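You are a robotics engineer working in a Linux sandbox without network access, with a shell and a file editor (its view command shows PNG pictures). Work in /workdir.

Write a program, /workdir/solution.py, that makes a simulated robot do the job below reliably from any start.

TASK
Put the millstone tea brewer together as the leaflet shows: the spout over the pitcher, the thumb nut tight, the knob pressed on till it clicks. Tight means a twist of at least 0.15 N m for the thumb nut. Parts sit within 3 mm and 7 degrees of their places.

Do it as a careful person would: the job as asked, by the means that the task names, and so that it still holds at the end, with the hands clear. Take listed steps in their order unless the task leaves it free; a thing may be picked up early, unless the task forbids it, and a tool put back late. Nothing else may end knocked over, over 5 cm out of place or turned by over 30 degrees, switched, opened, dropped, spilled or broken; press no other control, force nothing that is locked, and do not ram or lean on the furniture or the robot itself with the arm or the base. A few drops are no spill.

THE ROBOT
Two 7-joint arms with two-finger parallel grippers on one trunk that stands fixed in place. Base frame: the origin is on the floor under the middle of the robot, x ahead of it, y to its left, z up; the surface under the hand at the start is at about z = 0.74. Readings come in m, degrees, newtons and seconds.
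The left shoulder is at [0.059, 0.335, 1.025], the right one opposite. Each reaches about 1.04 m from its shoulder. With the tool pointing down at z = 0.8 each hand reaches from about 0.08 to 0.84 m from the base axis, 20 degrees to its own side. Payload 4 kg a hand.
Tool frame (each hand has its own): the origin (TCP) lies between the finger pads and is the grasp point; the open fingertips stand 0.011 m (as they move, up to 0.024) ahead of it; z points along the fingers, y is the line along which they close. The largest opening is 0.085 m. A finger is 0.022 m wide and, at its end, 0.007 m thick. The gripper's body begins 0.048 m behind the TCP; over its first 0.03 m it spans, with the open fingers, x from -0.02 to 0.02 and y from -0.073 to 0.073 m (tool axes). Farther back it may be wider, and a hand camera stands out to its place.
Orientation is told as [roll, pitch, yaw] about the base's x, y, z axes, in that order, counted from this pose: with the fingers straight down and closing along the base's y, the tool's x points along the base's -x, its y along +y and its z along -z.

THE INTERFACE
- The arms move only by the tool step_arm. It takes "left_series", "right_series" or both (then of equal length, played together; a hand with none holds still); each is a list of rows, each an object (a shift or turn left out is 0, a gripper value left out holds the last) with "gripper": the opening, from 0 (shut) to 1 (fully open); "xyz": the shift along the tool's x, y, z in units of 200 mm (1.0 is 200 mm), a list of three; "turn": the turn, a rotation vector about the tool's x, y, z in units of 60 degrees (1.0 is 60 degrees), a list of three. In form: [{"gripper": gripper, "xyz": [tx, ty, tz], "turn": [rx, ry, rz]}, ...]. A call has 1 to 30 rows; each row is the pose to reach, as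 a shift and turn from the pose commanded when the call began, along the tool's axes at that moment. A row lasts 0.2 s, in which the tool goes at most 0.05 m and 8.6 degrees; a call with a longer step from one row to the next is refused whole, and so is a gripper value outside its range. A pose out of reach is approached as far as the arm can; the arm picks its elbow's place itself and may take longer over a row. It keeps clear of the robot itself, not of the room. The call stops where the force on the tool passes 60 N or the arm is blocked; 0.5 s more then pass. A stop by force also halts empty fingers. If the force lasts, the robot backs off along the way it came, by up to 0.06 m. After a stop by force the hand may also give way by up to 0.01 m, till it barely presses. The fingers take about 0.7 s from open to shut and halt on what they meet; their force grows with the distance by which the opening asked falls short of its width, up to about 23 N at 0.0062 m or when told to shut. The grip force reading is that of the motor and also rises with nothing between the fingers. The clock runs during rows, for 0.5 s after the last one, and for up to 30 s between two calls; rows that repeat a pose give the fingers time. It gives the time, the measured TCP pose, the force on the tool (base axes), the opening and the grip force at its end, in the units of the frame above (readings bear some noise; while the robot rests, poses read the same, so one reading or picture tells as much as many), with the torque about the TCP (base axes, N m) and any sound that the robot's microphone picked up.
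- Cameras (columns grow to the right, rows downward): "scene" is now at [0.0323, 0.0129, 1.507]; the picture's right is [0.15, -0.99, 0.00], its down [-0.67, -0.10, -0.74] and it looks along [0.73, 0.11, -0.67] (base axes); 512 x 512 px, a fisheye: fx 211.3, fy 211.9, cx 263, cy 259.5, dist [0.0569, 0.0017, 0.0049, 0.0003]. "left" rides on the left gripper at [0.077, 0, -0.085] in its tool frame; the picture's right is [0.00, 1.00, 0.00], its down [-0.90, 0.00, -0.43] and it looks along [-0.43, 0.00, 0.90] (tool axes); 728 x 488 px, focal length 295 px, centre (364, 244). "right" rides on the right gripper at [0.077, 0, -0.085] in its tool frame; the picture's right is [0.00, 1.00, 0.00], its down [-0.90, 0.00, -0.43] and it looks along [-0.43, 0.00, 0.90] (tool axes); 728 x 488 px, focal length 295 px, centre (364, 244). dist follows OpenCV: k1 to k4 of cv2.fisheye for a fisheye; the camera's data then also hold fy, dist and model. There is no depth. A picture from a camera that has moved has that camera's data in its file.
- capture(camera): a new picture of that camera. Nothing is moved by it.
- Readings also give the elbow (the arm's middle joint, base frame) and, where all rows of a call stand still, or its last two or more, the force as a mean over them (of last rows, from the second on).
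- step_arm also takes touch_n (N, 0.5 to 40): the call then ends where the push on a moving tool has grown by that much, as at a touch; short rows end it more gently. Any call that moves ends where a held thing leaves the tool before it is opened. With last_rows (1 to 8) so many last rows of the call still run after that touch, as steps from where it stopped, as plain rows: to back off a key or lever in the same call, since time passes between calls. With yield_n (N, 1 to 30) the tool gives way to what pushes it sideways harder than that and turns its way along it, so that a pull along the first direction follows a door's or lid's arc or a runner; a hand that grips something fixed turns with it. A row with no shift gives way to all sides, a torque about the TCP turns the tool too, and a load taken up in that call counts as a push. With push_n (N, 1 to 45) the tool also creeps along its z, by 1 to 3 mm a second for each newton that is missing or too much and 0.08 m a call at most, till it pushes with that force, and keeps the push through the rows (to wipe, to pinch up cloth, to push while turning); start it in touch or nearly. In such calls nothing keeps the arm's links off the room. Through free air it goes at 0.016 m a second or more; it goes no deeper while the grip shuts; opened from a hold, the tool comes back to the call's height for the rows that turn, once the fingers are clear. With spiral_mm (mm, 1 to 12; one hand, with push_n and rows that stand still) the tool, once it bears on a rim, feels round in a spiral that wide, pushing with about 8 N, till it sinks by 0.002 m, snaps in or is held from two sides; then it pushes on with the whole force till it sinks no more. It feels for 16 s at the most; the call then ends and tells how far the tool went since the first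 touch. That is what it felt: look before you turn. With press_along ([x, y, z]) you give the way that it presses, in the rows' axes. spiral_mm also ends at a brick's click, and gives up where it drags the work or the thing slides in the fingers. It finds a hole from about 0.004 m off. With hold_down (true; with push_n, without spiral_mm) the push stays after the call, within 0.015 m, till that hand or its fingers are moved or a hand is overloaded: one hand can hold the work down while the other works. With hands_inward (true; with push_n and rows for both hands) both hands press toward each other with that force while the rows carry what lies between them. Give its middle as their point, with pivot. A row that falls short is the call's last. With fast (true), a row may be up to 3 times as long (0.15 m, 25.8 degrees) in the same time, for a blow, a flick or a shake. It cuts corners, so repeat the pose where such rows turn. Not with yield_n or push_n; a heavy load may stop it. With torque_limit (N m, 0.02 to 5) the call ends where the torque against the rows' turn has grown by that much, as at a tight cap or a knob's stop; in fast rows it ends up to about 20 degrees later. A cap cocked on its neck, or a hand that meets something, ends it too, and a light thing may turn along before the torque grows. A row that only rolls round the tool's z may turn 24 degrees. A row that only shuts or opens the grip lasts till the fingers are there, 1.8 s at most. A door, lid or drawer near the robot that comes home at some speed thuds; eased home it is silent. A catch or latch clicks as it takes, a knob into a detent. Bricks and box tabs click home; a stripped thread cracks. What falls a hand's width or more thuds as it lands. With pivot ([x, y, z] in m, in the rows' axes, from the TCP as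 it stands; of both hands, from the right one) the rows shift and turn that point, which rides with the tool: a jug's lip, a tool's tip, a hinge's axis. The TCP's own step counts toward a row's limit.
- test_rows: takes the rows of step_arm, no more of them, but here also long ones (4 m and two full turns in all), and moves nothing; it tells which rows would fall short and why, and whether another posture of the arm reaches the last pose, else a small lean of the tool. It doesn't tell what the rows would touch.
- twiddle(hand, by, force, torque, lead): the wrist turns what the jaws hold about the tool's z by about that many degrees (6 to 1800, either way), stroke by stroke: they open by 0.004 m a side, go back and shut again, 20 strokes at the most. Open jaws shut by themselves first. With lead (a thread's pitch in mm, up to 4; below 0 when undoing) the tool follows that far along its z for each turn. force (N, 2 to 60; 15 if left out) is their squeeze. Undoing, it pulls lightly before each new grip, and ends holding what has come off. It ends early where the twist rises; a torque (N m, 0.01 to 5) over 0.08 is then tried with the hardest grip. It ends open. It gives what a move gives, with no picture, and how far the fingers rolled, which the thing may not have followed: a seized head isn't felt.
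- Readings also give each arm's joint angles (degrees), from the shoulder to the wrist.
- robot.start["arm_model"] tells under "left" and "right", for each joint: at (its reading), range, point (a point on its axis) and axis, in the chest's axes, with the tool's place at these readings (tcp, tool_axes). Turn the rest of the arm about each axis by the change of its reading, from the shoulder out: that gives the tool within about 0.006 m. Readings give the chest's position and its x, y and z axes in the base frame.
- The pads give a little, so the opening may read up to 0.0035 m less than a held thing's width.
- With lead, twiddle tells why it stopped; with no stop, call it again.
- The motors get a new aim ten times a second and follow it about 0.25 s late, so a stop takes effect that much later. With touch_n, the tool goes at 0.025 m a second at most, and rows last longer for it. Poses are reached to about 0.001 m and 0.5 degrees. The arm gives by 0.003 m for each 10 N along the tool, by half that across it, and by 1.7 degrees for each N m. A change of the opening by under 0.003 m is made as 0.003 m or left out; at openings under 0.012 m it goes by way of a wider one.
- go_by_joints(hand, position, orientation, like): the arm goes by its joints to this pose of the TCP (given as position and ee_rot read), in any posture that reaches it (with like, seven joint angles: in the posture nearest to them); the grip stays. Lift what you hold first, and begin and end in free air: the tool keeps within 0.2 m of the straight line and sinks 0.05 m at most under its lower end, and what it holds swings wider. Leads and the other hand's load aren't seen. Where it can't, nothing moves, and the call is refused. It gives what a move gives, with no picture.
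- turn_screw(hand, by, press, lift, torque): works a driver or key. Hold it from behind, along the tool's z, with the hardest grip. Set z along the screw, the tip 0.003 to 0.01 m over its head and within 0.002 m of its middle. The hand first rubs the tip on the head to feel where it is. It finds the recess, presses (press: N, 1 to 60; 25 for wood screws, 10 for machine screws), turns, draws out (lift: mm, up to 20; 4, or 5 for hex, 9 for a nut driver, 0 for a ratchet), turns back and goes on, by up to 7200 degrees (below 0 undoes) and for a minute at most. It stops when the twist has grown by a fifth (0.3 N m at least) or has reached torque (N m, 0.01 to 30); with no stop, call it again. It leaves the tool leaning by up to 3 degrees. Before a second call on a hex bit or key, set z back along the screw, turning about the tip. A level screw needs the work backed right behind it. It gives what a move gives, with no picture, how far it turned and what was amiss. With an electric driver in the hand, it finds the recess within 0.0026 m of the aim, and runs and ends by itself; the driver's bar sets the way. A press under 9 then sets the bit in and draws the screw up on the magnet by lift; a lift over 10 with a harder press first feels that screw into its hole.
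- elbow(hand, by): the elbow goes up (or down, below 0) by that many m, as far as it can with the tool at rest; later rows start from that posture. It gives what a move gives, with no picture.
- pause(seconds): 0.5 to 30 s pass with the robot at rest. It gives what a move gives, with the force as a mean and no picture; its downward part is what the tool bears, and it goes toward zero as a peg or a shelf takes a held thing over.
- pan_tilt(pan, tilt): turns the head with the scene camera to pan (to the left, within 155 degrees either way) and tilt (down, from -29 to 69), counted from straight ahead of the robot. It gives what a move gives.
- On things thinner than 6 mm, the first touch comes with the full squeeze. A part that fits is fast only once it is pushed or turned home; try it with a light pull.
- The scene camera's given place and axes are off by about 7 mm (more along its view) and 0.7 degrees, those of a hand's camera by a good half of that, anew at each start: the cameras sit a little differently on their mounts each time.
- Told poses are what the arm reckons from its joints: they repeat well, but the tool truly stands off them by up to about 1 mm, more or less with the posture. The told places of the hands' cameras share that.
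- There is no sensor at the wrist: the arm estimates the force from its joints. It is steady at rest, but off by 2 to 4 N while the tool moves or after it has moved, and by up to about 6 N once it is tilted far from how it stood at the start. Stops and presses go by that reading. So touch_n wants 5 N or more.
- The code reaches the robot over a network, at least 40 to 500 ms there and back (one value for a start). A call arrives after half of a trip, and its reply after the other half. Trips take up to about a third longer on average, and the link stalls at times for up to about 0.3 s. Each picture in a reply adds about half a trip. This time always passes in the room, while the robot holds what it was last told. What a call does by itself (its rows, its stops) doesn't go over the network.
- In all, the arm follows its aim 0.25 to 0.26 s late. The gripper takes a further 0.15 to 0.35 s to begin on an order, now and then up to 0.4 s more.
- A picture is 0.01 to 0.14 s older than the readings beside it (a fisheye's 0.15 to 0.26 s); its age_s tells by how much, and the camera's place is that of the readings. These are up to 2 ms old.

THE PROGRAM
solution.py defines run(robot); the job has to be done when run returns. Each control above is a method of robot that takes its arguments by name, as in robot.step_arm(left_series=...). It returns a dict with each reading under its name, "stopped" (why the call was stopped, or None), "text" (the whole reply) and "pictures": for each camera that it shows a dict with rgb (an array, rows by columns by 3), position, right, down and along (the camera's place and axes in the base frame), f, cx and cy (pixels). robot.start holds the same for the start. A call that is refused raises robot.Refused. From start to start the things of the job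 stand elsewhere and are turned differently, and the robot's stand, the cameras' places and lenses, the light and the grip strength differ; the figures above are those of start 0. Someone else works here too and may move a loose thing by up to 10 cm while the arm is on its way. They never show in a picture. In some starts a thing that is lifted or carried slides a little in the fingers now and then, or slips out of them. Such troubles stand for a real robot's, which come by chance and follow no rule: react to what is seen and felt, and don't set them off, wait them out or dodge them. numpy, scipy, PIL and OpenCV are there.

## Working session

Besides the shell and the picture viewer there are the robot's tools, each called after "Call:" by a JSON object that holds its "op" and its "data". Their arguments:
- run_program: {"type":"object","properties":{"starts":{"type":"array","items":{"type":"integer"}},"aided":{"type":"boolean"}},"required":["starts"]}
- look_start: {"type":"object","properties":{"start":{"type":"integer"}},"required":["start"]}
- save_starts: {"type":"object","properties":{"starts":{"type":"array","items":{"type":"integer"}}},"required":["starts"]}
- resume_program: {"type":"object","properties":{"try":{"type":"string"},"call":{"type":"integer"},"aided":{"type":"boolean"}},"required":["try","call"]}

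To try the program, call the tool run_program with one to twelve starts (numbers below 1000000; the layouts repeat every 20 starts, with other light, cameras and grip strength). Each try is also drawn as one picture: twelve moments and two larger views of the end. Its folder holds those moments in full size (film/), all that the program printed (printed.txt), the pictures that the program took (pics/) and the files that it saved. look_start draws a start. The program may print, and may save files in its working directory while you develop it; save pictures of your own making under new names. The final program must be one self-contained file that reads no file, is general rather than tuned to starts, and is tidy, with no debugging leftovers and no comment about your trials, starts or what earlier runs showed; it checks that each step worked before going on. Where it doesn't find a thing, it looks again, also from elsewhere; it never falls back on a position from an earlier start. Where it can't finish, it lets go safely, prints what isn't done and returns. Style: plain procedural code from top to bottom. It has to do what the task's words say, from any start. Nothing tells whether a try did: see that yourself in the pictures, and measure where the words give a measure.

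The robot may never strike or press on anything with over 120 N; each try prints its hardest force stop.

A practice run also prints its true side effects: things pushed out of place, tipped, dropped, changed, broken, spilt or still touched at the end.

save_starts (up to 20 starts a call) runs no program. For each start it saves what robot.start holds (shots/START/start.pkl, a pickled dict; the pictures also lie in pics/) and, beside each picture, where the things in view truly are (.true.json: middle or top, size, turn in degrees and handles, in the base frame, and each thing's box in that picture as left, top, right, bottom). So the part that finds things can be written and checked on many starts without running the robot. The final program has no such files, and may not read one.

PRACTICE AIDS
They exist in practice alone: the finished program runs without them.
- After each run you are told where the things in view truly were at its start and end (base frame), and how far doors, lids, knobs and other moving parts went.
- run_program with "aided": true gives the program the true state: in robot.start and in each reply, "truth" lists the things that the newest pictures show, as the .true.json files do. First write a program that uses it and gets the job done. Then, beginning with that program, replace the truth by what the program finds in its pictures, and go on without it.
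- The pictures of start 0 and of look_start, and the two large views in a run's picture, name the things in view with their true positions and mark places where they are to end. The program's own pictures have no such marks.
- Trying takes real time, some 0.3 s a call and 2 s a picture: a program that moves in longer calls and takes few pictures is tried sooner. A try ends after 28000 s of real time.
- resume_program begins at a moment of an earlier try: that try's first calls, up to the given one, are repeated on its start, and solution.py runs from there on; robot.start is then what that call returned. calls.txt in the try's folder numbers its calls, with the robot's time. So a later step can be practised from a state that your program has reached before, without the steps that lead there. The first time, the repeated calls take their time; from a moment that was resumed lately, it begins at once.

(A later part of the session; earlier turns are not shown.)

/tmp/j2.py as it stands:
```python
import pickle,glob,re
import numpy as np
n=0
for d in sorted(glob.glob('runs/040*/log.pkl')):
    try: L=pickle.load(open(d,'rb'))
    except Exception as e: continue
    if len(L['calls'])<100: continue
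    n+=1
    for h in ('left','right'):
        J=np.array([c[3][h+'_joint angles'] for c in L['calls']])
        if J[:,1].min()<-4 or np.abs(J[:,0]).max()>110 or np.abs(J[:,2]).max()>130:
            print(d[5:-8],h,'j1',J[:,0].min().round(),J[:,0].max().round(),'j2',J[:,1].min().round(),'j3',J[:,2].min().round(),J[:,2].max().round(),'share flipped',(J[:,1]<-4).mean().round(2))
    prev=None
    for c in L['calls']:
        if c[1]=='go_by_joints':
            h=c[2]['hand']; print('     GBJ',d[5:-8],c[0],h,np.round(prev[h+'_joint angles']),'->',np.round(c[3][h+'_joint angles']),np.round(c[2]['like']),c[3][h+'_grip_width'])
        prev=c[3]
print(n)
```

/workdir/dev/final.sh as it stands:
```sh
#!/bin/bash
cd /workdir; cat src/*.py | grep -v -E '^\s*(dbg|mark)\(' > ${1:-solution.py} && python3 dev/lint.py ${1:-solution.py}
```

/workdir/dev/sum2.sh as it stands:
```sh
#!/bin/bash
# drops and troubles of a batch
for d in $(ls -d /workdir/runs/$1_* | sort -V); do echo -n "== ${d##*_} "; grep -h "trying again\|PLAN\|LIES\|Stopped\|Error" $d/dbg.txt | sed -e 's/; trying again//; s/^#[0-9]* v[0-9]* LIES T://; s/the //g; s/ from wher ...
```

```bash
cd /workdir; dev/sum2.sh 040; for d in runs/040_*; do echo -n "${d##*start}: snap $(grep -c snap $d/dbg.txt) thud $(grep -c thud $d/dbg.txt) TEST $(grep -c TEST $d/dbg.txt) gbj $(grep -c go_by $d/calls.txt) tight $(grep -c '^#.*twiddle.*twist' $d/dbg.txt); "; done; echo; sed -i "s|runs/0\[23\]\*/log.pkl|runs/040*/log.pkl|" /tmp/j2.py; python3 /tmp/j2.py | cut -c1-150; cp /tmp/final_040.py solution.py
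```

```text
== start47 
== start133 
== start136 
== start137 
== start138 
== start139 knob is not where it was;
== start140 
== start141 cup is not where it was;
== start142 
== start143 
== start154 
== start161 lid is not where it was;
133: snap 1 thud 0 TEST 0 gbj 0 tight 2; 136: snap 1 thud 0 TEST 0 gbj 0 tight 2; 137: snap 1 thud 0 TEST 0 gbj 0 tight 2; 138: snap 1 thud 0 TEST 0 gbj 2 tight 2; 139: snap 1 thud 0 TEST 0 gbj 0 tight 2; 140: snap 1 thud 0 TEST 0 gbj 0 tight 2; 141: snap 1 thud 0 TEST 0 gbj 0 tight 2; 142: snap 1 thud 0 TEST 0 gbj 0 tight 2; 143: snap 1 thud 0 TEST 0 gbj 0 tight 2; 154: snap 1 thud 0 TEST 0 gbj 0 tight 2; 161: snap 1 thud 0 TEST 0 gbj 0 tight 2; 47: snap 1 thud 0 TEST 0 gbj 1 tight 2; 
040_start133 left j1 -18.0 78.0 j2 -32.0 j3 -39.0 90.0 share flipped 0.0
040_start138 left j1 -42.0 65.0 j2 -31.0 j3 -43.0 90.0 share flipped 0.04
040_start138 right j1 -21.0 94.0 j2 -57.0 j3 -21.0 82.0 share flipped 0.08
     GBJ 040_start138 74 left [ 46.  -1.  31. 100.   1.  81.  44.] -> [ 45.  -1.  30.  99.   1.  82. 125.] [-10  20 -30  85  10  80 115] 0.0851
     GBJ 040_start138 118 right [ 78.  -3.  62. 100.   3.  82.  42.] -> [ 40.  -1.  25.  99.   0.  81. 125.] [-10  20 -30  85  10  80 115] 0.0851
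040_start141 left j1 -76.0 66.0 j2 -32.0 j3 -65.0 88.0 share flipped 0.0
040_start154 right j1 -30.0 78.0 j2 -34.0 j3 -37.0 88.0 share flipped 0.0
040_start161 left j1 -75.0 66.0 j2 -30.0 j3 -66.0 88.0 share flipped 0.0
040_start161 right j1 -119.0 38.0 j2 22.0 j3 -91.0 -7.0 share flipped 0.0
040_start47 left j1 -38.0 123.0 j2 -42.0 j3 -51.0 76.0 share flipped 0.02
     GBJ 040_start47 10 left [123. -34.  68. 100.  31.  93. 123.] -> [ -7.   0. -22.  98.   0.  81. 125.] [-10  20 -30  85  10  80 115] 0.0853
12
```

```bash
cd /workdir; dev/final.sh; cmp solution.py /tmp/final_040.py && echo same; grep -n -i -E "dbg|pickle|open\(|truth|start [0-9]|trial|TODO|import " solution.py; awk 'length>120' solution.py | wc -l; tail -32 solution.py
```

```text
unused set()
2035 lines
same
6:from itertools import islice, product, takewhile
8:import cv2
9:import numpy as np
10:from scipy.spatial.transform import Rotation
1964:def lower_and_open(hand):
1988:    lower_and_open(hand)
2029:            lower_and_open(WORLD["working"])
0


def shifted_parts():
    """Looks round the finished brewer and tells which of the parts in sight no longer sit right."""
    hand = WORLD["working"]
    views = look_round(hand, WORLD["things"]["bed"] @ pose(x=40), 170)
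    return [name for name in ("cup", "pitcher", "bed", "bowl", "lid", "handle", "knob")
            if not is_seated(misfit(views, name)[1], leeway=1.5)]


def run(robot):
    begin(robot)
    try:
        raise_hands()
        take_stock()
        for name in PARTS:
            mount(name)
        for name in shifted_parts():
            WORLD["done"].remove(name)
            if name in ("cup", "handle"):
                lose(name, fallen=True)
                mount(name)
    except (Trouble, Stuck) as trouble:
        print(f"Stopped: {trouble}")
    try:
        if WORLD["working"] in WORLD["load"]:
            lower_and_open(WORLD["working"])
        make_room(None)
    except Trouble as trouble:
        print(trouble)
    undone = [name for name in PARTS if name not in WORLD["done"]]
    print("Not done: " + ", ".join(undone) if undone else "The brewer is put together.")
```

Call:
{"op": "run_program", "data": {"starts": [200,201,202,203,204,205,206,207,208,209]}}

```text
start 200: the program ran to its end; ended at 1176 s after 748 calls; force stops 0; side effects: none; picture: runs/041_start200/film.png
truly, at the start (base frame, m): brewer base middle [0.609, 0.209, 0.749], turned 84.0 degrees; brewer pillar middle [0.592, 0.382, 0.788], turned -86.0 degrees; brewer pitcher middle [0.664, 0.419, 0.764], turned -160.0 degrees; brewer cup middle [0.429, -0.102, 0.754], turned -57.0 degrees; spouted mill bed middle [0.461, 0.381, 0.75], turned 63.0 degrees; nylon washer middle [0.45, 0.269, 0.768], turned 90.0 degrees; millstone bowl middle [0.629, 0.024, 0.771], turned -159.0 degrees; crank handle middle [0.382, 0.164, 0.766], turned -123.0 degrees; infuser basket middle [0.451, 0.102, 0.758], turned 68.0 degrees; millstone lid middle [0.549, -0.077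, 0.752], turned 84.0 degrees; thumb nut middle [0.646, 0.233, 0.764], turned -99.0 degrees; lid knob middle [0.51, 0.021, 0.75], turned 69.0 degrees; parts holder middle [0.451, 0.227, 0.757], turned -90.0 degrees; boxed cup pair middle [0.435, -0.22, 0.759], turned -90.0 degrees; brewer leaflet middle [0.775, 0.205, 0.886], turned -90.0 degrees; oolong packet middle [0.535, -0.22, 0.757], turned -86.0 degrees
truly, at the end (base frame, m): brewer base middle [0.609, 0.209, 0.749], turned 84.0 degrees; brewer pillar middle [0.602, 0.145, 0.796], turned -94.0 degrees; brewer pitcher middle [0.61, 0.225, 0.778], turned -5.0 degrees; brewer cup middle [0.617, 0.289, 0.768], turned -24.0 degrees; spouted mill bed middle [0.603, 0.157, 0.832], turned 85.0 degrees; millstone bowl middle [0.602, 0.133, 0.859], turned -96.0 degrees; crank handle middle [0.598, 0.101, 0.894], turned -109.0 degrees; millstone lid middle [0.602, 0.146, 0.904], turned 104.0 degrees; lid knob middle [0.602, 0.146, 0.918], turned 83.0 degrees; shipping carton back bottom flap middle [0.451, -0.565, 0.751], turned to 0.0 degrees (shut 90.0, open 0.0); shipping carton front bottom flap middle [0.451, -0.425, 0.742], turned to 0.0 degrees (shut 90.0, open 0.0); shipping carton back wall middle [0.535, -0.565, 0.751], turned to 178.0 degrees (shut 90.0, open 0.0); shipping carton left bottom flap middle [0.455, -0.395, 0.748], turned to 0.0 degrees (shut 90.0, open 0.0); red tape gun middle [0.529, -0.79, 0.769], turned 0.0 degrees; shipping carton left wall middle [0.535, -0.395, 0.748], turned to 2.0 degrees (shut 90.0, open 0.0)
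truly, parts that move: shipping carton back bottom flap turns from 90 (shut) to 0 (open) degrees: 0 at the start, 0 to 0 on the way, 0 at the end; shipping carton front bottom flap turns from 90 (shut) to 0 (open) degrees: 0 at the start, 0 to 0 on the way, 0 at the end; shipping carton back wall turns from 90 (shut) to 0 (open) degrees: 178 at the start, 178 to 178 on the way, 178 at the end; shipping carton left bottom flap turns from 90 (shut) to 0 (open) degrees: 0 at the start, 0 to 0 on the way, 0 at the end; shipping carton left wall turns from 90 (shut) to 0 (open) degrees: 2 at the start, 2 to 2 on the way, 2 at the end
the basket slipped from the fingers; trying again
Not done: pitcher

start 201: the program ran to its end; ended at 969 s after 603 calls; force stops 0; side effects: none; picture: runs/041_start201/film.png
truly, at the start (base frame, m): brewer base middle [0.514, 0.036, 0.749], turned -37.0 degrees; brewer pillar middle [0.475, 0.243, 0.788], turned -151.0 degrees; brewer pitcher middle [0.416, 0.168, 0.764], turned -61.0 degrees; brewer cup middle [0.654, 0.061, 0.754], turned -47.0 degrees; spouted mill bed middle [0.303, 0.111, 0.75], turned 22.0 degrees; nylon washer middle [0.443, -0.053, 0.768], turned 120.0 degrees; millstone bowl middle [0.693, -0.035, 0.771], turned 133.0 degrees; crank handle middle [0.603, 0.085, 0.766], turned -133.0 degrees; infuser basket middle [0.637, -0.207, 0.758], turned -42.0 degrees; millstone lid middle [0.715, -0.137, 0.752], turned 44.0 degrees; thumb nut middle [0.34, 0.154, 0.746], turned -30.0 degrees; lid knob middle [0.359, 0.196, 0.75], turned -35.0 degrees; parts holder middle [0.464, -0.09, 0.757], turned -60.0 degrees; brewer leaflet middle [0.686, 0.198, 0.886], turned -45.0 degrees;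 boxed cup pair middle [0.746, -0.343, 0.759], turned -45.0 degrees; oolong packet middle [0.817, -0.272, 0.757], turned -41.0 degrees
truly, at the end (base frame, m): brewer base middle [0.514, 0.036, 0.749], turned -37.0 degrees; brewer pitcher middle [0.526, 0.027, 0.778], turned -127.0 degrees; brewer cup middle [0.578, -0.012, 0.768], turned -64.0 degrees; spouted mill bed middle [0.472, 0.067, 0.832], turned -38.0 degrees; millstone bowl middle [0.453, 0.082, 0.859], turned 144.0 degrees; crank handle middle [0.426, 0.102, 0.894], turned -159.0 degrees; infuser basket middle [0.463, 0.075, 0.88], turned -14.0 degrees; millstone lid middle [0.464, 0.075, 0.904], turned 73.0 degrees; lid knob middle [0.464, 0.075, 0.918], turned -42.0 degrees
the bowl does not sit right; trying again
The brewer is put together.

start 202: the program ran to its end; ended at 850 s after 535 calls; force stops 0; side effects: none; picture: runs/041_start202/film.png
truly, at the start (base frame, m): brewer base middle [0.508, 0.214, 0.749], turned -86.0 degrees; brewer pillar middle [0.606, 0.28, 0.788], turned -15.0 degrees; brewer pitcher middle [0.59, 0.404, 0.764], turned -26.0 degrees; brewer cup middle [0.608, 0.111, 0.754], turned 89.0 degrees; spouted mill bed middle [0.354, 0.39, 0.75], turned -83.0 degrees; nylon washer middle [0.397, 0.27, 0.768], turned 88.0 degrees; millstone bowl middle [0.567, -0.021, 0.771], turned 111.0 degrees; crank handle middle [0.415, 0.036, 0.766], turned -85.0 degrees; infuser basket middle [0.354, 0.104, 0.758], turned 105.0 degrees; millstone lid middle [0.37, -0.029, 0.752], turned 133.0 degrees; thumb nut middle [0.343, 0.209, 0.746], turned 146.0 degrees; lid knob middle [0.478, 0.404, 0.75], turned -117.0 degrees; oolong packet middle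 [0.485, -0.22, 0.757], turned -86.0 degrees; boxed cup pair middle [0.385, -0.22, 0.759], turned -90.0 degrees; parts holder middle [0.395, 0.228, 0.757], turned -92.0 degrees; boxed caddy middle [0.585, -0.22, 0.76], turned -86.0 degrees
truly, at the end (base frame, m): brewer base middle [0.508, 0.214, 0.749], turned -86.0 degrees; brewer pillar middle [0.503, 0.277, 0.796], turned 5.0 degrees; brewer pitcher middle [0.509, 0.197, 0.778], turned -175.0 degrees; brewer cup middle [0.513, 0.133, 0.768], turned 156.0 degrees; spouted mill bed middle [0.504, 0.266, 0.832], turned -85.0 degrees; millstone bowl middle [0.502, 0.289, 0.859], turned 94.0 degrees; crank handle middle [0.5, 0.322, 0.894], turned -25.0 degrees; millstone lid middle [0.504, 0.277, 0.904], turned 174.0 degrees; lid knob middle [0.504, 0.277, 0.918], turned -151.0 degrees; shipping carton back bottom flap middle [0.401, -0.565, 0.751], turned to 0.0 degrees (shut 90.0, open 0.0); shipping carton front bottom flap middle [0.401, -0.425, 0.742], turned to 0.0 degrees (shut 90.0, open 0.0); shipping carton back wall middle [0.485, -0.565, 0.751], turned to 178.0 degrees (shut 90.0, open 0.0); shipping carton left bottom flap middle [0.405, -0.395, 0.748], turned to 0.0 degrees (shut 90.0, open 0.0); red tape gun middle [0.479, -0.789, 0.769], turned 0.0 degrees; shipping carton middle [0.485, -0.425, 0.742], turned -90.0 degrees; shipping carton left wall middle [0.485, -0.395, 0.748], turned to 2.0 degrees (shut 90.0, open 0.0)
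truly, parts that move: shipping carton back bottom flap turns from 90 (shut) to 0 (open) degrees: 0 at the start, 0 to 0 on the way, 0 at the end; shipping carton front bottom flap turns from 90 (shut) to 0 (open) degrees: 0 at the start, 0 to 0 on the way, 0 at the end; shipping carton back wall turns from 90 (shut) to 0 (open) degrees: 178 at the start, 178 to 178 on the way, 178 at the end; shipping carton left bottom flap turns from 90 (shut) to 0 (open) degrees: 0 at the start, 0 to 0 on the way, 0 at the end; shipping carton left wall turns from 90 (shut) to 0 (open) degrees: 2 at the start, 2 to 2 on the way, 2 at the end
The brewer is put together.

start 203: the program ran to its end; ended at 1331 s after 895 calls; force stops 0; side effects: none; picture: runs/041_start203/film.png
truly, at the start (base frame, m): brewer base middle [0.472, 0.12, 0.749], turned -91.0 degrees; brewer pillar middle [0.544, 0.282, 0.788], turned 49.0 degrees; brewer pitcher middle [0.466, 0.292, 0.764], turned -91.0 degrees; brewer cup middle [0.568, 0.044, 0.754], turned 90.0 degrees; spouted mill bed middle [0.296, 0.335, 0.75], turned -31.0 degrees; nylon washer middle [0.331, 0.204, 0.768], turned 89.0 degrees; millstone bowl middle [0.473, -0.063, 0.771], turned 162.0 degrees; crank handle middle [0.382, 0.039, 0.766], turned -169.0 degrees; infuser basket middle [0.312, 0.028, 0.758], turned -127.0 degrees; millstone lid middle [0.345, -0.145, 0.752], turned 30.0 degrees; thumb nut middle [0.411, 0.374, 0.746], turned -174.0 degrees; lid knob middle [0.396, -0.069, 0.75], turned -8.0 degrees; brewer leaflet middle [0.675, 0.155, 0.886], turned -90.0 degrees; boxed caddy middle [0.535, -0.27, 0.76], turned -86.0 degrees; oolong packet middle [0.435, -0.27, 0.757],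 turned -86.0 degrees; parts holder middle [0.33, 0.162, 0.757], turned -91.0 degrees
truly, at the end (base frame, m): brewer base middle [0.472, 0.12, 0.749], turned -91.0 degrees; brewer pillar middle [0.474, 0.184, 0.796], turned -1.0 degrees; brewer pitcher middle [0.471, 0.103, 0.778], turned 178.0 degrees; brewer cup middle [0.469, 0.038, 0.768], turned 134.0 degrees; spouted mill bed middle [0.473, 0.172, 0.832], turned -92.0 degrees; millstone bowl middle [0.474, 0.195, 0.859], turned 88.0 degrees; crank handle middle [0.382, 0.039, 0.766], turned -169.0 degrees; infuser basket middle [0.363, 0.341, 0.765], turned -45.0 degrees; millstone lid middle [0.474, 0.183, 0.895], turned -5.0 degrees; lid knob middle [0.396, -0.069, 0.75], turned -8.0 degrees; shipping carton back bottom flap middle [0.351, -0.615, 0.751], turned to 0.0 degrees (shut 90.0, open 0.0); shipping carton front bottom flap middle [0.351, -0.475, 0.742], turned to 0.0 degrees (shut 90.0, open 0.0); shipping carton back wall middle [0.435, -0.615, 0.751], turned to 178.0 degrees (shut 90.0, open 0.0); shipping carton left bottom flap middle [0.355, -0.445, 0.748], turned to 0.0 degrees (shut 90.0, open 0.0); shipping carton middle [0.435, -0.475, 0.742], turned -90.0 degrees; shipping carton left wall middle [0.435, -0.445, 0.748], turned to 2.0 degrees (shut 90.0, open 0.0)
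truly, parts that move: shipping carton back bottom flap turns from 90 (shut) to 0 (open) degrees: 0 at the start, 0 to 0 on the way, 0 at the end; shipping carton front bottom flap turns from 90 (shut) to 0 (open) degrees: 0 at the start, 0 to 0 on the way, 0 at the end; shipping carton back wall turns from 90 (shut) to 0 (open) degrees: 178 at the start, 178 to 178 on the way, 178 at the end; shipping carton left bottom flap turns from 90 (shut) to 0 (open) degrees: 0 at the start, 0 to 0 on the way, 0 at the end; shipping carton left wall turns from 90 (shut) to 0 (open) degrees: 2 at the start, 2 to 2 on the way, 2 at the end
the pitcher is not where it was; trying again
the lid slipped from the fingers; trying again
the lid slipped from the fingers; trying again
the lid does not sit right; trying again
the lid does not sit right; trying again
the lid does not sit right; trying again
Stopped: the lid could not be placed
Not done: lid, handle, knob

start 204: the program ran to its end; ended at 998 s after 536 calls; force stops 0; side effects: none; picture: runs/041_start204/film.png
truly, at the start (base frame, m): brewer base middle [0.515, 0.205, 0.749], turned -90.0 degrees; brewer pillar middle [0.519, 0.366, 0.788], turned 160.0 degrees; brewer pitcher middle [0.598, 0.396, 0.764], turned 71.0 degrees; brewer cup middle [0.539, 0.037, 0.754], turned 16.0 degrees; spouted mill bed middle [0.403, 0.393, 0.75], turned 86.0 degrees; nylon washer middle [0.391, 0.273, 0.768], turned 86.0 degrees; millstone bowl middle [0.573, -0.057, 0.771], turned -106.0 degrees; crank handle middle [0.539, 0.433, 0.766], turned 135.0 degrees; infuser basket middle [0.403, 0.075, 0.758], turned 75.0 degrees; millstone lid middle [0.372, -0.038, 0.752], turned -137.0 degrees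; thumb nut middle [0.322, 0.13, 0.746], turned 111.0 degrees; lid knob middle [0.606, 0.248, 0.75], turned 68.0 degrees; oolong packet middle [0.485, -0.22, 0.757], turned -86.0 degrees; boxed cup pair middle [0.385, -0.22, 0.759], turned -90.0 degrees; boxed caddy middle [0.585, -0.22, 0.76], turned -86.0 degrees; parts holder middle [0.388, 0.231, 0.757], turned -94.0 degrees
truly, at the end (base frame, m): brewer base middle [0.515, 0.205, 0.749], turned -90.0 degrees; brewer pillar middle [0.515, 0.269, 0.796], turned -180.0 degrees; brewer pitcher middle [0.515, 0.189, 0.778], turned 179.0 degrees; brewer cup middle [0.514, 0.125, 0.768], turned 25.0 degrees; spouted mill bed middle [0.515, 0.257, 0.832], turned -90.0 degrees; millstone bowl middle [0.515, 0.281, 0.859], turned 91.0 degrees; crank handle middle [0.515, 0.313, 0.894], turned 115.0 degrees; millstone lid middle [0.515, 0.268, 0.904], turned -96.0 degrees; lid knob middle [0.515, 0.268, 0.918], turned 96.0 degrees; shipping carton back bottom flap middle [0.401, -0.565, 0.751], turned to 0.0 degrees (shut 90.0, open 0.0); shipping carton front bottom flap middle [0.401, -0.425, 0.742], turned to 0.0 degrees (shut 90.0, open 0.0); shipping carton back wall middle [0.485, -0.565, 0.751], turned to 178.0 degrees (shut 90.0, open 0.0); shipping carton left bottom flap middle [0.405, -0.395, 0.748], turned to 0.0 degrees (shut 90.0, open 0.0); red tape gun middle [0.479, -0.789, 0.769], turned 0.0 degrees; shipping carton middle [0.485, -0.425, 0.742], turned -90.0 degrees; shipping carton left wall middle [0.485, -0.395, 0.748], turned to 2.0 degrees (shut 90.0, open 0.0)
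truly, parts that move: shipping carton back bottom flap turns from 90 (shut) to 0 (open) degrees: 0 at the start, 0 to 0 on the way, 0 at the end; shipping carton front bottom flap turns from 90 (shut) to 0 (open) degrees: 0 at the start, 0 to 0 on the way, 0 at the end; shipping carton back wall turns from 90 (shut) to 0 (open) degrees: 178 at the start, 178 to 178 on the way, 178 at the end; shipping carton left bottom flap turns from 90 (shut) to 0 (open) degrees: 0 at the start, 0 to 0 on the way, 0 at the end; shipping carton left wall turns from 90 (shut) to 0 (open) degrees: 2 at the start, 2 to 2 on the way, 2 at the end
The brewer is put together.

start 205: the program ran to its end; ended at 881 s after 556 calls; force stops 0; side effects: none; picture: runs/041_start205/film.png
truly, at the start (base frame, m): brewer base middle [0.467, 0.145, 0.749], turned -88.0 degrees; brewer pillar middle [0.489, 0.38, 0.788], turned -50.0 degrees; brewer pitcher middle [0.499, 0.306, 0.764], turned 6.0 degrees; brewer cup middle [0.567, 0.059, 0.754], turned -8.0 degrees; spouted mill bed middle [0.333, 0.323, 0.75], turned 74.0 degrees; nylon washer middle [0.335, 0.217, 0.768], turned 90.0 degrees; millstone bowl middle [0.494, -0.097, 0.771], turned -84.0 degrees; crank handle middle [0.575, 0.2, 0.766], turned 170.0 degrees; infuser basket middle [0.3, 0.026, 0.758], turned 28.0 degrees; millstone lid middle [0.381, -0.126, 0.752], turned 92.0 degrees; thumb nut middle [0.419, 0.103, 0.764], turned 1.0 degrees; lid knob middle [0.386, 0.15, 0.75], turned 28.0 degrees; brewer leaflet middle [0.68, 0.138, 0.886], turned -90.0 degrees; boxed caddy middle [0.535, -0.27, 0.76], turned -86.0 degrees; oolong packet middle [0.435, -0.27, 0.757], turned -86.0 degrees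; parts holder middle [0.335, 0.175, 0.757], turned -90.0 degrees
truly, at the end (base frame, m): brewer base middle [0.467, 0.145, 0.749], turned -89.0 degrees; brewer pitcher middle [0.468, 0.13, 0.778], turned -176.0 degrees; brewer cup middle [0.469, 0.065, 0.768], turned 44.0 degrees; spouted mill bed middle [0.466, 0.198, 0.832], turned -87.0 degrees; millstone bowl middle [0.465, 0.221, 0.859], turned 92.0 degrees; crank handle middle [0.464, 0.254, 0.894], turned -129.0 degrees; millstone lid middle [0.465, 0.209, 0.904], turned 132.0 degrees; lid knob middle [0.465, 0.209, 0.918], turned 50.0 degrees; shipping carton back bottom flap middle [0.351, -0.615, 0.751], turned to 0.0 degrees (shut 90.0, open 0.0); shipping carton front bottom flap middle [0.351, -0.475, 0.742], turned to 0.0 degrees (shut 90.0, open 0.0); shipping carton back wall middle [0.435, -0.615, 0.751], turned to 178.0 degrees (shut 90.0, open 0.0); shipping carton left bottom flap middle [0.355, -0.445, 0.748], turned to 0.0 degrees (shut 90.0, open 0.0); shipping carton left wall middle [0.435, -0.445, 0.748], turned to 2.0 degrees (shut 90.0, open 0.0); shipping carton back top flap middle [0.519, -0.615, 0.751], turned to 0.0 degrees (shut 90.0, open 0.0); red tape gun middle [0.429, -0.84, 0.769], turned 0.0 degrees; shipping carton left top flap middle [0.515, -0.445, 0.748], turned to 0.0 degrees (shut 90.0, open 0.0)
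truly, parts that move: shipping carton back bottom flap turns from 90 (shut) to 0 (open) degrees: 0 at the start, 0 to 0 on the way, 0 at the end; shipping carton front bottom flap turns from 90 (shut) to 0 (open) degrees: 0 at the start, 0 to 0 on the way, 0 at the end; shipping carton back wall turns from 90 (shut) to 0 (open) degrees: 178 at the start, 178 to 178 on the way, 178 at the end; shipping carton left bottom flap turns from 90 (shut) to 0 (open) degrees: 0 at the start, 0 to 0 on the way, 0 at the end; shipping carton left wall turns from 90 (shut) to 0 (open) degrees: 2 at the start, 2 to 2 on the way, 2 at the end; shipping carton back top flap turns from 90 (shut) to 0 (open) degrees: 0 at the start, 0 to 0 on the way, 0 at the end; shipping carton left top flap turns from 90 (shut) to 0 (open) degrees: 0 at the start, 0 to 0 on the way, 0 at the end
The brewer is put together.

start 206: the program ran to its end; ended at 938 s after 537 calls; force stops 0; side effects: none; picture: runs/041_start206/film.png
truly, at the start (base frame, m): brewer base middle [0.459, 0.028, 0.749], turned -94.0 degrees; brewer pillar middle [0.487, 0.181, 0.788], turned 0.0 degrees; brewer pitcher middle [0.502, 0.274, 0.764], turned 122.0 degrees; brewer cup middle [0.562, -0.102, 0.754], turned 88.0 degrees; spouted mill bed middle [0.347, 0.242, 0.75], turned 80.0 degrees; nylon washer middle [0.308, 0.109, 0.768], turned 102.0 degrees; millstone bowl middle [0.526, -0.225, 0.771], turned -124.0 degrees; crank handle middle [0.371, 0.139, 0.766], turned -13.0 degrees; infuser basket middle [0.321, -0.054, 0.758], turned 83.0 degrees; millstone lid middle [0.367, -0.15, 0.752], turned 1.0 degrees; thumb nut middle [0.429, 0.28, 0.746], turned -22.0 degrees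; lid knob middle [0.418, -0.233, 0.75], turned -3.0 degrees; brewer leaflet middle [0.671, 0.031, 0.886], turned -90.0 degrees; parts holder middle [0.317, 0.068, 0.757], turned -78.0 degrees; oolong packet middle [0.435, -0.37, 0.757], turned -86.0 degrees; boxed caddy middle [0.535, -0.37, 0.76], turned -86.0 degrees
truly, at the end (base frame, m): brewer base middle [0.459, 0.028, 0.749], turned -94.0 degrees; brewer pillar middle [0.464, 0.092, 0.796], turned -4.0 degrees; brewer pitcher middle [0.458, 0.013, 0.778], turned 175.0 degrees; brewer cup middle [0.454, -0.052, 0.768], turned 135.0 degrees; spouted mill bed middle [0.463, 0.081, 0.832], turned -94.0 degrees; nylon washer middle [0.464, 0.092, 0.83], turned 112.0 degrees; millstone bowl middle [0.465, 0.104, 0.859], turned 87.0 degrees; crank handle middle [0.467, 0.137, 0.894], turned -79.0 degrees; millstone lid middle [0.464, 0.092, 0.904], turned 17.0 degrees; thumb nut middle [0.464, 0.092, 0.839], turned -62.0 degrees; shipping carton front bottom flap middle [0.351, -0.575, 0.742], turned to 0.0 degrees (shut 90.0, open 0.0); shipping carton left bottom flap middle [0.355, -0.545, 0.748], turned to 0.0 degrees (shut 90.0, open 0.0); shipping carton back bottom flap middle [0.351, -0.715, 0.751], turned to 0.0 degrees (shut 90.0, open 0.0); shipping carton left wall middle [0.435, -0.545, 0.748], turned to 2.0 degrees (shut 90.0, open 0.0); shipping carton back wall middle [0.435, -0.715, 0.751], turned to 178.0 degrees (shut 90.0, open 0.0); boxed cup pair middle [0.335, -0.37, 0.759], turned -90.0 degrees
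truly, parts that move: shipping carton front bottom flap turns from 90 (shut) to 0 (open) degrees: 0 at the start, 0 to 0 on the way, 0 at the end; shipping carton left bottom flap turns from 90 (shut) to 0 (open) degrees: 0 at the start, 0 to 0 on the way, 0 at the end; shipping carton back bottom flap turns from 90 (shut) to 0 (open) degrees: 0 at the start, 0 to 0 on the way, 0 at the end; shipping carton left wall turns from 90 (shut) to 0 (open) degrees: 2 at the start, 2 to 2 on the way, 2 at the end; shipping carton back wall turns from 90 (shut) to 0 (open) degrees: 178 at the start, 178 to 178 on the way, 178 at the end
The brewer is put together.

start 207: the program ran to its end; ended at 1021 s after 531 calls; force stops 0; side effects: none; picture: runs/041_start207/film.png
truly, at the start (base frame, m): brewer base middle [0.405, 0.217, 0.749], turned -88.0 degrees; brewer pillar middle [0.503, 0.25, 0.788], turned 43.0 degrees; brewer pitcher middle [0.426, 0.401, 0.764], turned -149.0 degrees; brewer cup middle [0.466, 0.048, 0.754], turned 101.0 degrees; spouted mill bed middle [0.291, 0.409, 0.75], turned 90.0 degrees; millstone bowl middle [0.477, -0.05, 0.771], turned 74.0 degrees; infuser basket middle [0.288, 0.111, 0.758], turned -27.0 degrees; millstone lid middle [0.389, 0.021, 0.752], turned 0.0 degrees; thumb nut middle [0.279, 0.026, 0.746], turned 48.0 degrees; boxed caddy middle [0.485, -0.22, 0.76], turned -86.0 degrees; oolong packet middle [0.385, -0.22, 0.757], turned -86.0 degrees; brewer leaflet middle [0.626, 0.17, 0.886], turned -91.0 degrees; boxed cup pair middle [0.285, -0.22, 0.759], turned -90.0 degrees; parts holder middle [0.301, 0.266, 0.757], turned -87.0 degrees; carton leaflet middle [0.625, -0.445, 0.886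], turned -90.0 degrees; shipping carton left top flap middle [0.465, -0.395, 0.748], turned to 0.0 degrees (shut 90.0, open 0.0)
truly, at the end (base frame, m): brewer base middle [0.405, 0.217, 0.749], turned -89.0 degrees; brewer pitcher middle [0.405, 0.201, 0.778], turned -179.0 degrees; brewer cup middle [0.407, 0.137, 0.768], turned 103.0 degrees; spouted mill bed middle [0.404, 0.269, 0.832], turned -86.0 degrees; millstone bowl middle [0.402, 0.292, 0.859], turned 91.0 degrees; crank handle middle [0.402, 0.325, 0.894], turned 117.0 degrees; millstone lid middle [0.403, 0.28, 0.904], turned 30.0 degrees; lid knob middle [0.404, 0.28, 0.918], turned 41.0 degrees; shipping carton back bottom flap middle [0.301, -0.565, 0.751], turned to 0.0 degrees (shut 90.0, open 0.0); shipping carton back wall middle [0.385, -0.565, 0.751], turned to 178.0 degrees (shut 90.0, open 0.0); shipping carton front bottom flap middle [0.301, -0.425, 0.742], turned to 0.0 degrees (shut 90.0, open 0.0); shipping carton left bottom flap middle [0.305, -0.395, 0.748], turned to 0.0 degrees (shut 90.0, open 0.0); red tape gun middle [0.379, -0.79, 0.769], turned 0.0 degrees; shipping carton back top flap middle [0.469, -0.565, 0.751], turned to 0.0 degrees (shut 90.0, open 0.0); shipping carton middle [0.385, -0.425, 0.742], turned -90.0 degrees; shipping carton left wall middle [0.385, -0.395, 0.748], turned to 2.0 degrees (shut 90.0, open 0.0)
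truly, parts that move: shipping carton left top flap turns from 90 (shut) to 0 (open) degrees: 0 at the start, 0 to 0 on the way, 0 at the end; shipping carton left wall turns from 90 (shut) to 0 (open) degrees: 2 at the start, 2 to 2 on the way, 2 at the end; shipping carton back bottom flap turns from 90 (shut) to 0 (open) degrees: 0 at the start, 0 to 0 on the way, 0 at the end; shipping carton back wall turns from 90 (shut) to 0 (open) degrees: 178 at the start, 178 to 178 on the way, 178 at the end; shipping carton front bottom flap turns from 90 (shut) to 0 (open) degrees: 0 at the start, 0 to 0 on the way, 0 at the end; shipping carton left bottom flap turns from 90 (shut) to 0 (open) degrees: 0 at the start, 0 to 0 on the way, 0 at the end; shipping carton back top flap turns from 90 (shut) to 0 (open) degrees: 0 at the start, 0 to 0 on the way, 0 at the end
the bowl is not where it was; trying again
The brewer is put together.

start 208: the program ran to its end; ended at 846 s after 557 calls; force stops 0; side effects: none; picture: runs/041_start208/film.png
truly, at the start (base frame, m): brewer base middle [0.387, 0.134, 0.749], turned -94.0 degrees; brewer pillar middle [0.397, 0.335, 0.788], turned -93.0 degrees; brewer pitcher middle [0.504, 0.326, 0.764], turned -98.0 degrees; brewer cup middle [0.492, 0.005, 0.754], turned 167.0 degrees; spouted mill bed middle [0.28, 0.353, 0.75], turned 86.0 degrees; nylon washer middle [0.286, 0.248, 0.768], turned 64.0 degrees; millstone bowl middle [0.529, -0.115, 0.771], turned -20.0 degrees; crank handle middle [0.478, 0.189, 0.766], turned -137.0 degrees; infuser basket middle [0.275, 0.057, 0.758], turned 72.0 degrees; millstone lid middle [0.415, -0.129, 0.752], turned -154.0 degrees; thumb nut middle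 [0.271, -0.043, 0.746], turned 149.0 degrees; lid knob middle [0.496, 0.264, 0.75], turned -20.0 degrees; boxed caddy middle [0.485, -0.27, 0.76], turned -86.0 degrees; brewer leaflet middle [0.625, 0.155, 0.886], turned -90.0 degrees; oolong packet middle [0.385, -0.27, 0.757], turned -86.0 degrees; carton leaflet middle [0.625, -0.495, 0.886], turned -90.0 degrees
truly, at the end (base frame, m): brewer base middle [0.387, 0.134, 0.749], turned -94.0 degrees; brewer pitcher middle [0.386, 0.118, 0.778], turned 178.0 degrees; brewer cup middle [0.382, 0.054, 0.768], turned -153.0 degrees; spouted mill bed middle [0.391, 0.186, 0.832], turned -92.0 degrees; millstone bowl middle [0.393, 0.209, 0.859], turned 86.0 degrees; crank handle middle [0.395, 0.242, 0.894], turned -125.0 degrees; millstone lid middle [0.391, 0.197, 0.904], turned -120.0 degrees; lid knob middle [0.391, 0.197, 0.918], turned -32.0 degrees; shipping carton back bottom flap middle [0.301, -0.615, 0.751], turned to 0.0 degrees (shut 90.0, open 0.0); shipping carton back wall middle [0.385, -0.615, 0.751], turned to 178.0 degrees (shut 90.0, open 0.0); shipping carton front bottom flap middle [0.301, -0.475, 0.742], turned to 0.0 degrees (shut 90.0, open 0.0); shipping carton left bottom flap middle [0.305, -0.445, 0.748], turned to 0.0 degrees (shut 90.0, open 0.0); shipping carton middle [0.385, -0.475, 0.742], turned -90.0 degrees; shipping carton left wall middle [0.385, -0.445, 0.748], turned to 2.0 degrees (shut 90.0, open 0.0); shipping carton back top flap middle [0.469, -0.615, 0.751], turned to 0.0 degrees (shut 90.0, open 0.0); red tape gun middle [0.379, -0.84, 0.769], turned 0.0 degrees
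truly, parts that move: shipping carton back bottom flap turns from 90 (shut) to 0 (open) degrees: 0 at the start, 0 to 0 on the way, 0 at the end; shipping carton back wall turns from 90 (shut) to 0 (open) degrees: 178 at the start, 178 to 178 on the way, 178 at the end; shipping carton front bottom flap turns from 90 (shut) to 0 (open) degrees: 0 at the start, 0 to 0 on the way, 0 at the end; shipping carton left bottom flap turns from 90 (shut) to 0 (open) degrees: 0 at the start, 0 to 0 on the way, 0 at the end; shipping carton left wall turns from 90 (shut) to 0 (open) degrees: 2 at the start, 2 to 2 on the way, 2 at the end; shipping carton back top flap turns from 90 (shut) to 0 (open) degrees: 0 at the start, 0 to 0 on the way, 0 at the end
the pitcher is not where it was; trying again
The brewer is put together.

start 209: the program ran to its end; ended at 866 s after 532 calls; force stops 0; side effects: none; picture: runs/041_start209/film.png
truly, at the start (base frame, m): brewer base middle [0.401, 0.081, 0.749], turned -93.0 degrees; brewer pillar middle [0.425, 0.298, 0.788], turned -125.0 degrees; brewer pitcher middle [0.501, 0.121, 0.764], turned -87.0 degrees; brewer cup middle [0.508, -0.004, 0.754], turned 83.0 degrees; spouted mill bed middle [0.313, 0.275, 0.75], turned -3.0 degrees; nylon washer middle [0.278, 0.171, 0.768], turned 89.0 degrees; millstone bowl middle [0.465, -0.135, 0.771], turned 28.0 degrees; crank handle middle [0.349, -0.205, 0.766], turned -132.0 degrees; infuser basket middle [0.276, 0.011, 0.758], turned 98.0 degrees; millstone lid middle [0.355, -0.141, 0.752], turned 89.0 degrees; thumb nut middle [0.222, 0.14, 0.746], turned -145.0 degrees; lid knob middle [0.517, 0.256, 0.75], turned -159.0 degrees; brewer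 leaflet middle [0.625, 0.105, 0.886], turned -90.0 degrees; boxed caddy middle [0.485, -0.32, 0.76], turned -86.0 degrees; oolong packet middle [0.385, -0.32, 0.757], turned -86.0 degrees; parts holder middle [0.278, 0.129, 0.757], turned -91.0 degrees
truly, at the end (base frame, m): brewer base middle [0.401, 0.082, 0.749], turned -93.0 degrees; brewer pitcher middle [0.401, 0.065, 0.778], turned 177.0 degrees; brewer cup middle [0.397, 0.001, 0.768], turned 119.0 degrees; spouted mill bed middle [0.405, 0.133, 0.832], turned -93.0 degrees; millstone bowl middle [0.405, 0.157, 0.859], turned 87.0 degrees; crank handle middle [0.406, 0.189, 0.894], turned -91.0 degrees; infuser basket middle [0.406, 0.145, 0.88], turned 125.0 degrees; millstone lid middle [0.406, 0.144, 0.904], turned 117.0 degrees; lid knob middle [0.406, 0.144, 0.918], turned -72.0 degrees; shipping carton back bottom flap middle [0.301, -0.665, 0.751], turned to 0.0 degrees (shut 90.0, open 0.0); shipping carton front bottom flap middle [0.301, -0.525, 0.742], turned to 0.0 degrees (shut 90.0, open 0.0); shipping carton left bottom flap middle [0.305, -0.495, 0.748], turned to 0.0 degrees (shut 90.0, open 0.0); shipping carton back wall middle [0.385, -0.665, 0.751], turned to 178.0 degrees (shut 90.0, open 0.0); shipping carton left wall middle [0.385, -0.495, 0.748], turned to 2.0 degrees (shut 90.0, open 0.0); shipping carton back top flap middle [0.469, -0.665, 0.751], turned to 0.0 degrees (shut 90.0, open 0.0); shipping carton front top flap middle [0.469, -0.525, 0.742], turned to 0.0 degrees (shut 90.0, open 0.0)
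truly, parts that move: shipping carton back bottom flap turns from 90 (shut) to 0 (open) degrees: 0 at the start, 0 to 0 on the way, 0 at the end; shipping carton front bottom flap turns from 90 (shut) to 0 (open) degrees: 0 at the start, 0 to 0 on the way, 0 at the end; shipping carton left bottom flap turns from 90 (shut) to 0 (open) degrees: 0 at the start, 0 to 0 on the way, 0 at the end; shipping carton back wall turns from 90 (shut) to 0 (open) degrees: 178 at the start, 178 to 178 on the way, 178 at the end; shipping carton left wall turns from 90 (shut) to 0 (open) degrees: 2 at the start, 2 to 2 on the way, 2 at the end; shipping carton back top flap turns from 90 (shut) to 0 (open) degrees: 0 at the start, 0 to 0 on the way, 0 at the end; shipping carton front top flap turns from 90 (shut) to 0 (open) degrees: 0 at the start, 0 to 0 on the way, 0 at the end
The brewer is put together.
```

```bash
cd /workdir; ls runs/041_start203/pics/*.png | wc -l; ls runs/041_start203/pics | tail -4; cat runs/041_start203/pics/$(ls runs/041_start203/pics | grep json | tail -1) | head -c 600; cat > dev/sheet.py <<'E'
import sys,glob,cv2,numpy as np
d=sys.argv[1]; F={int(f.split('/')[-1].split('_')[0]):f for f in glob.glob(d+'/pics/*.png')}
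ids=eval(sys.argv[2]); cols=int(sys.argv[3]) if len(sys.argv)>3 else 6; w=1500//cols
ims=[]
for i in ids:
    m=cv2.resize(cv2.imread(F[i]),(w,w*488//728),interpolation=cv2.INTER_AREA); cv2.putText(m,str(i),(3,16),0,.55,(0,0,255),2); ims.append(m)
while len(ims)%cols: ims.append(0*ims[0])
cv2.imwrite('pics/z.png',np.vstack([np.hstack(ims[k:k+cols]) for k in range(0,len(ims),cols)]))
E
python3 dev/sheet.py runs/041_start203 'range(86,128)' 7
```

```text
194
942_left.json
942_left.png
946_left.json
946_left.png
{"position": [0.4762, 0.2425, 1.0869], "right": [0.9991, -0.0423, 0.0013], "down": [-0.0388, -0.9031, 0.4276], "along": [-0.0169, -0.4273, -0.904], "f": 295.0, "cx": 364.0, "cy": 244.0, "age_s": 0.035}Traceback (most recent call last):
  File "/workdir/dev/sheet.py", line 6, in <module>
    m=cv2.resize(cv2.imread(F[i]),(w,w*488//728),interpolation=cv2.INTER_AREA); cv2.putText(m,str(i),(3,16),0,.55,(0,0,255),2); ims.append(m)
                            ~^^^
KeyError: 86
```

View /workdir/pics/z.png

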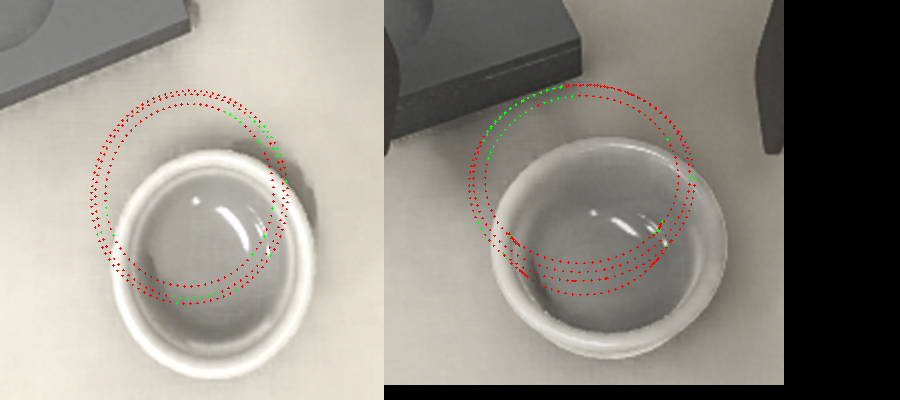

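```bash
cd /workdir; sed -i "s|^ids=eval|F=[F[k] for k in sorted(F) if k>0]\nids=eval|" dev/sheet.py; python3 dev/sheet.py runs/041_start203 'range(86,190,2)' 8
```

```text
(no output)
```

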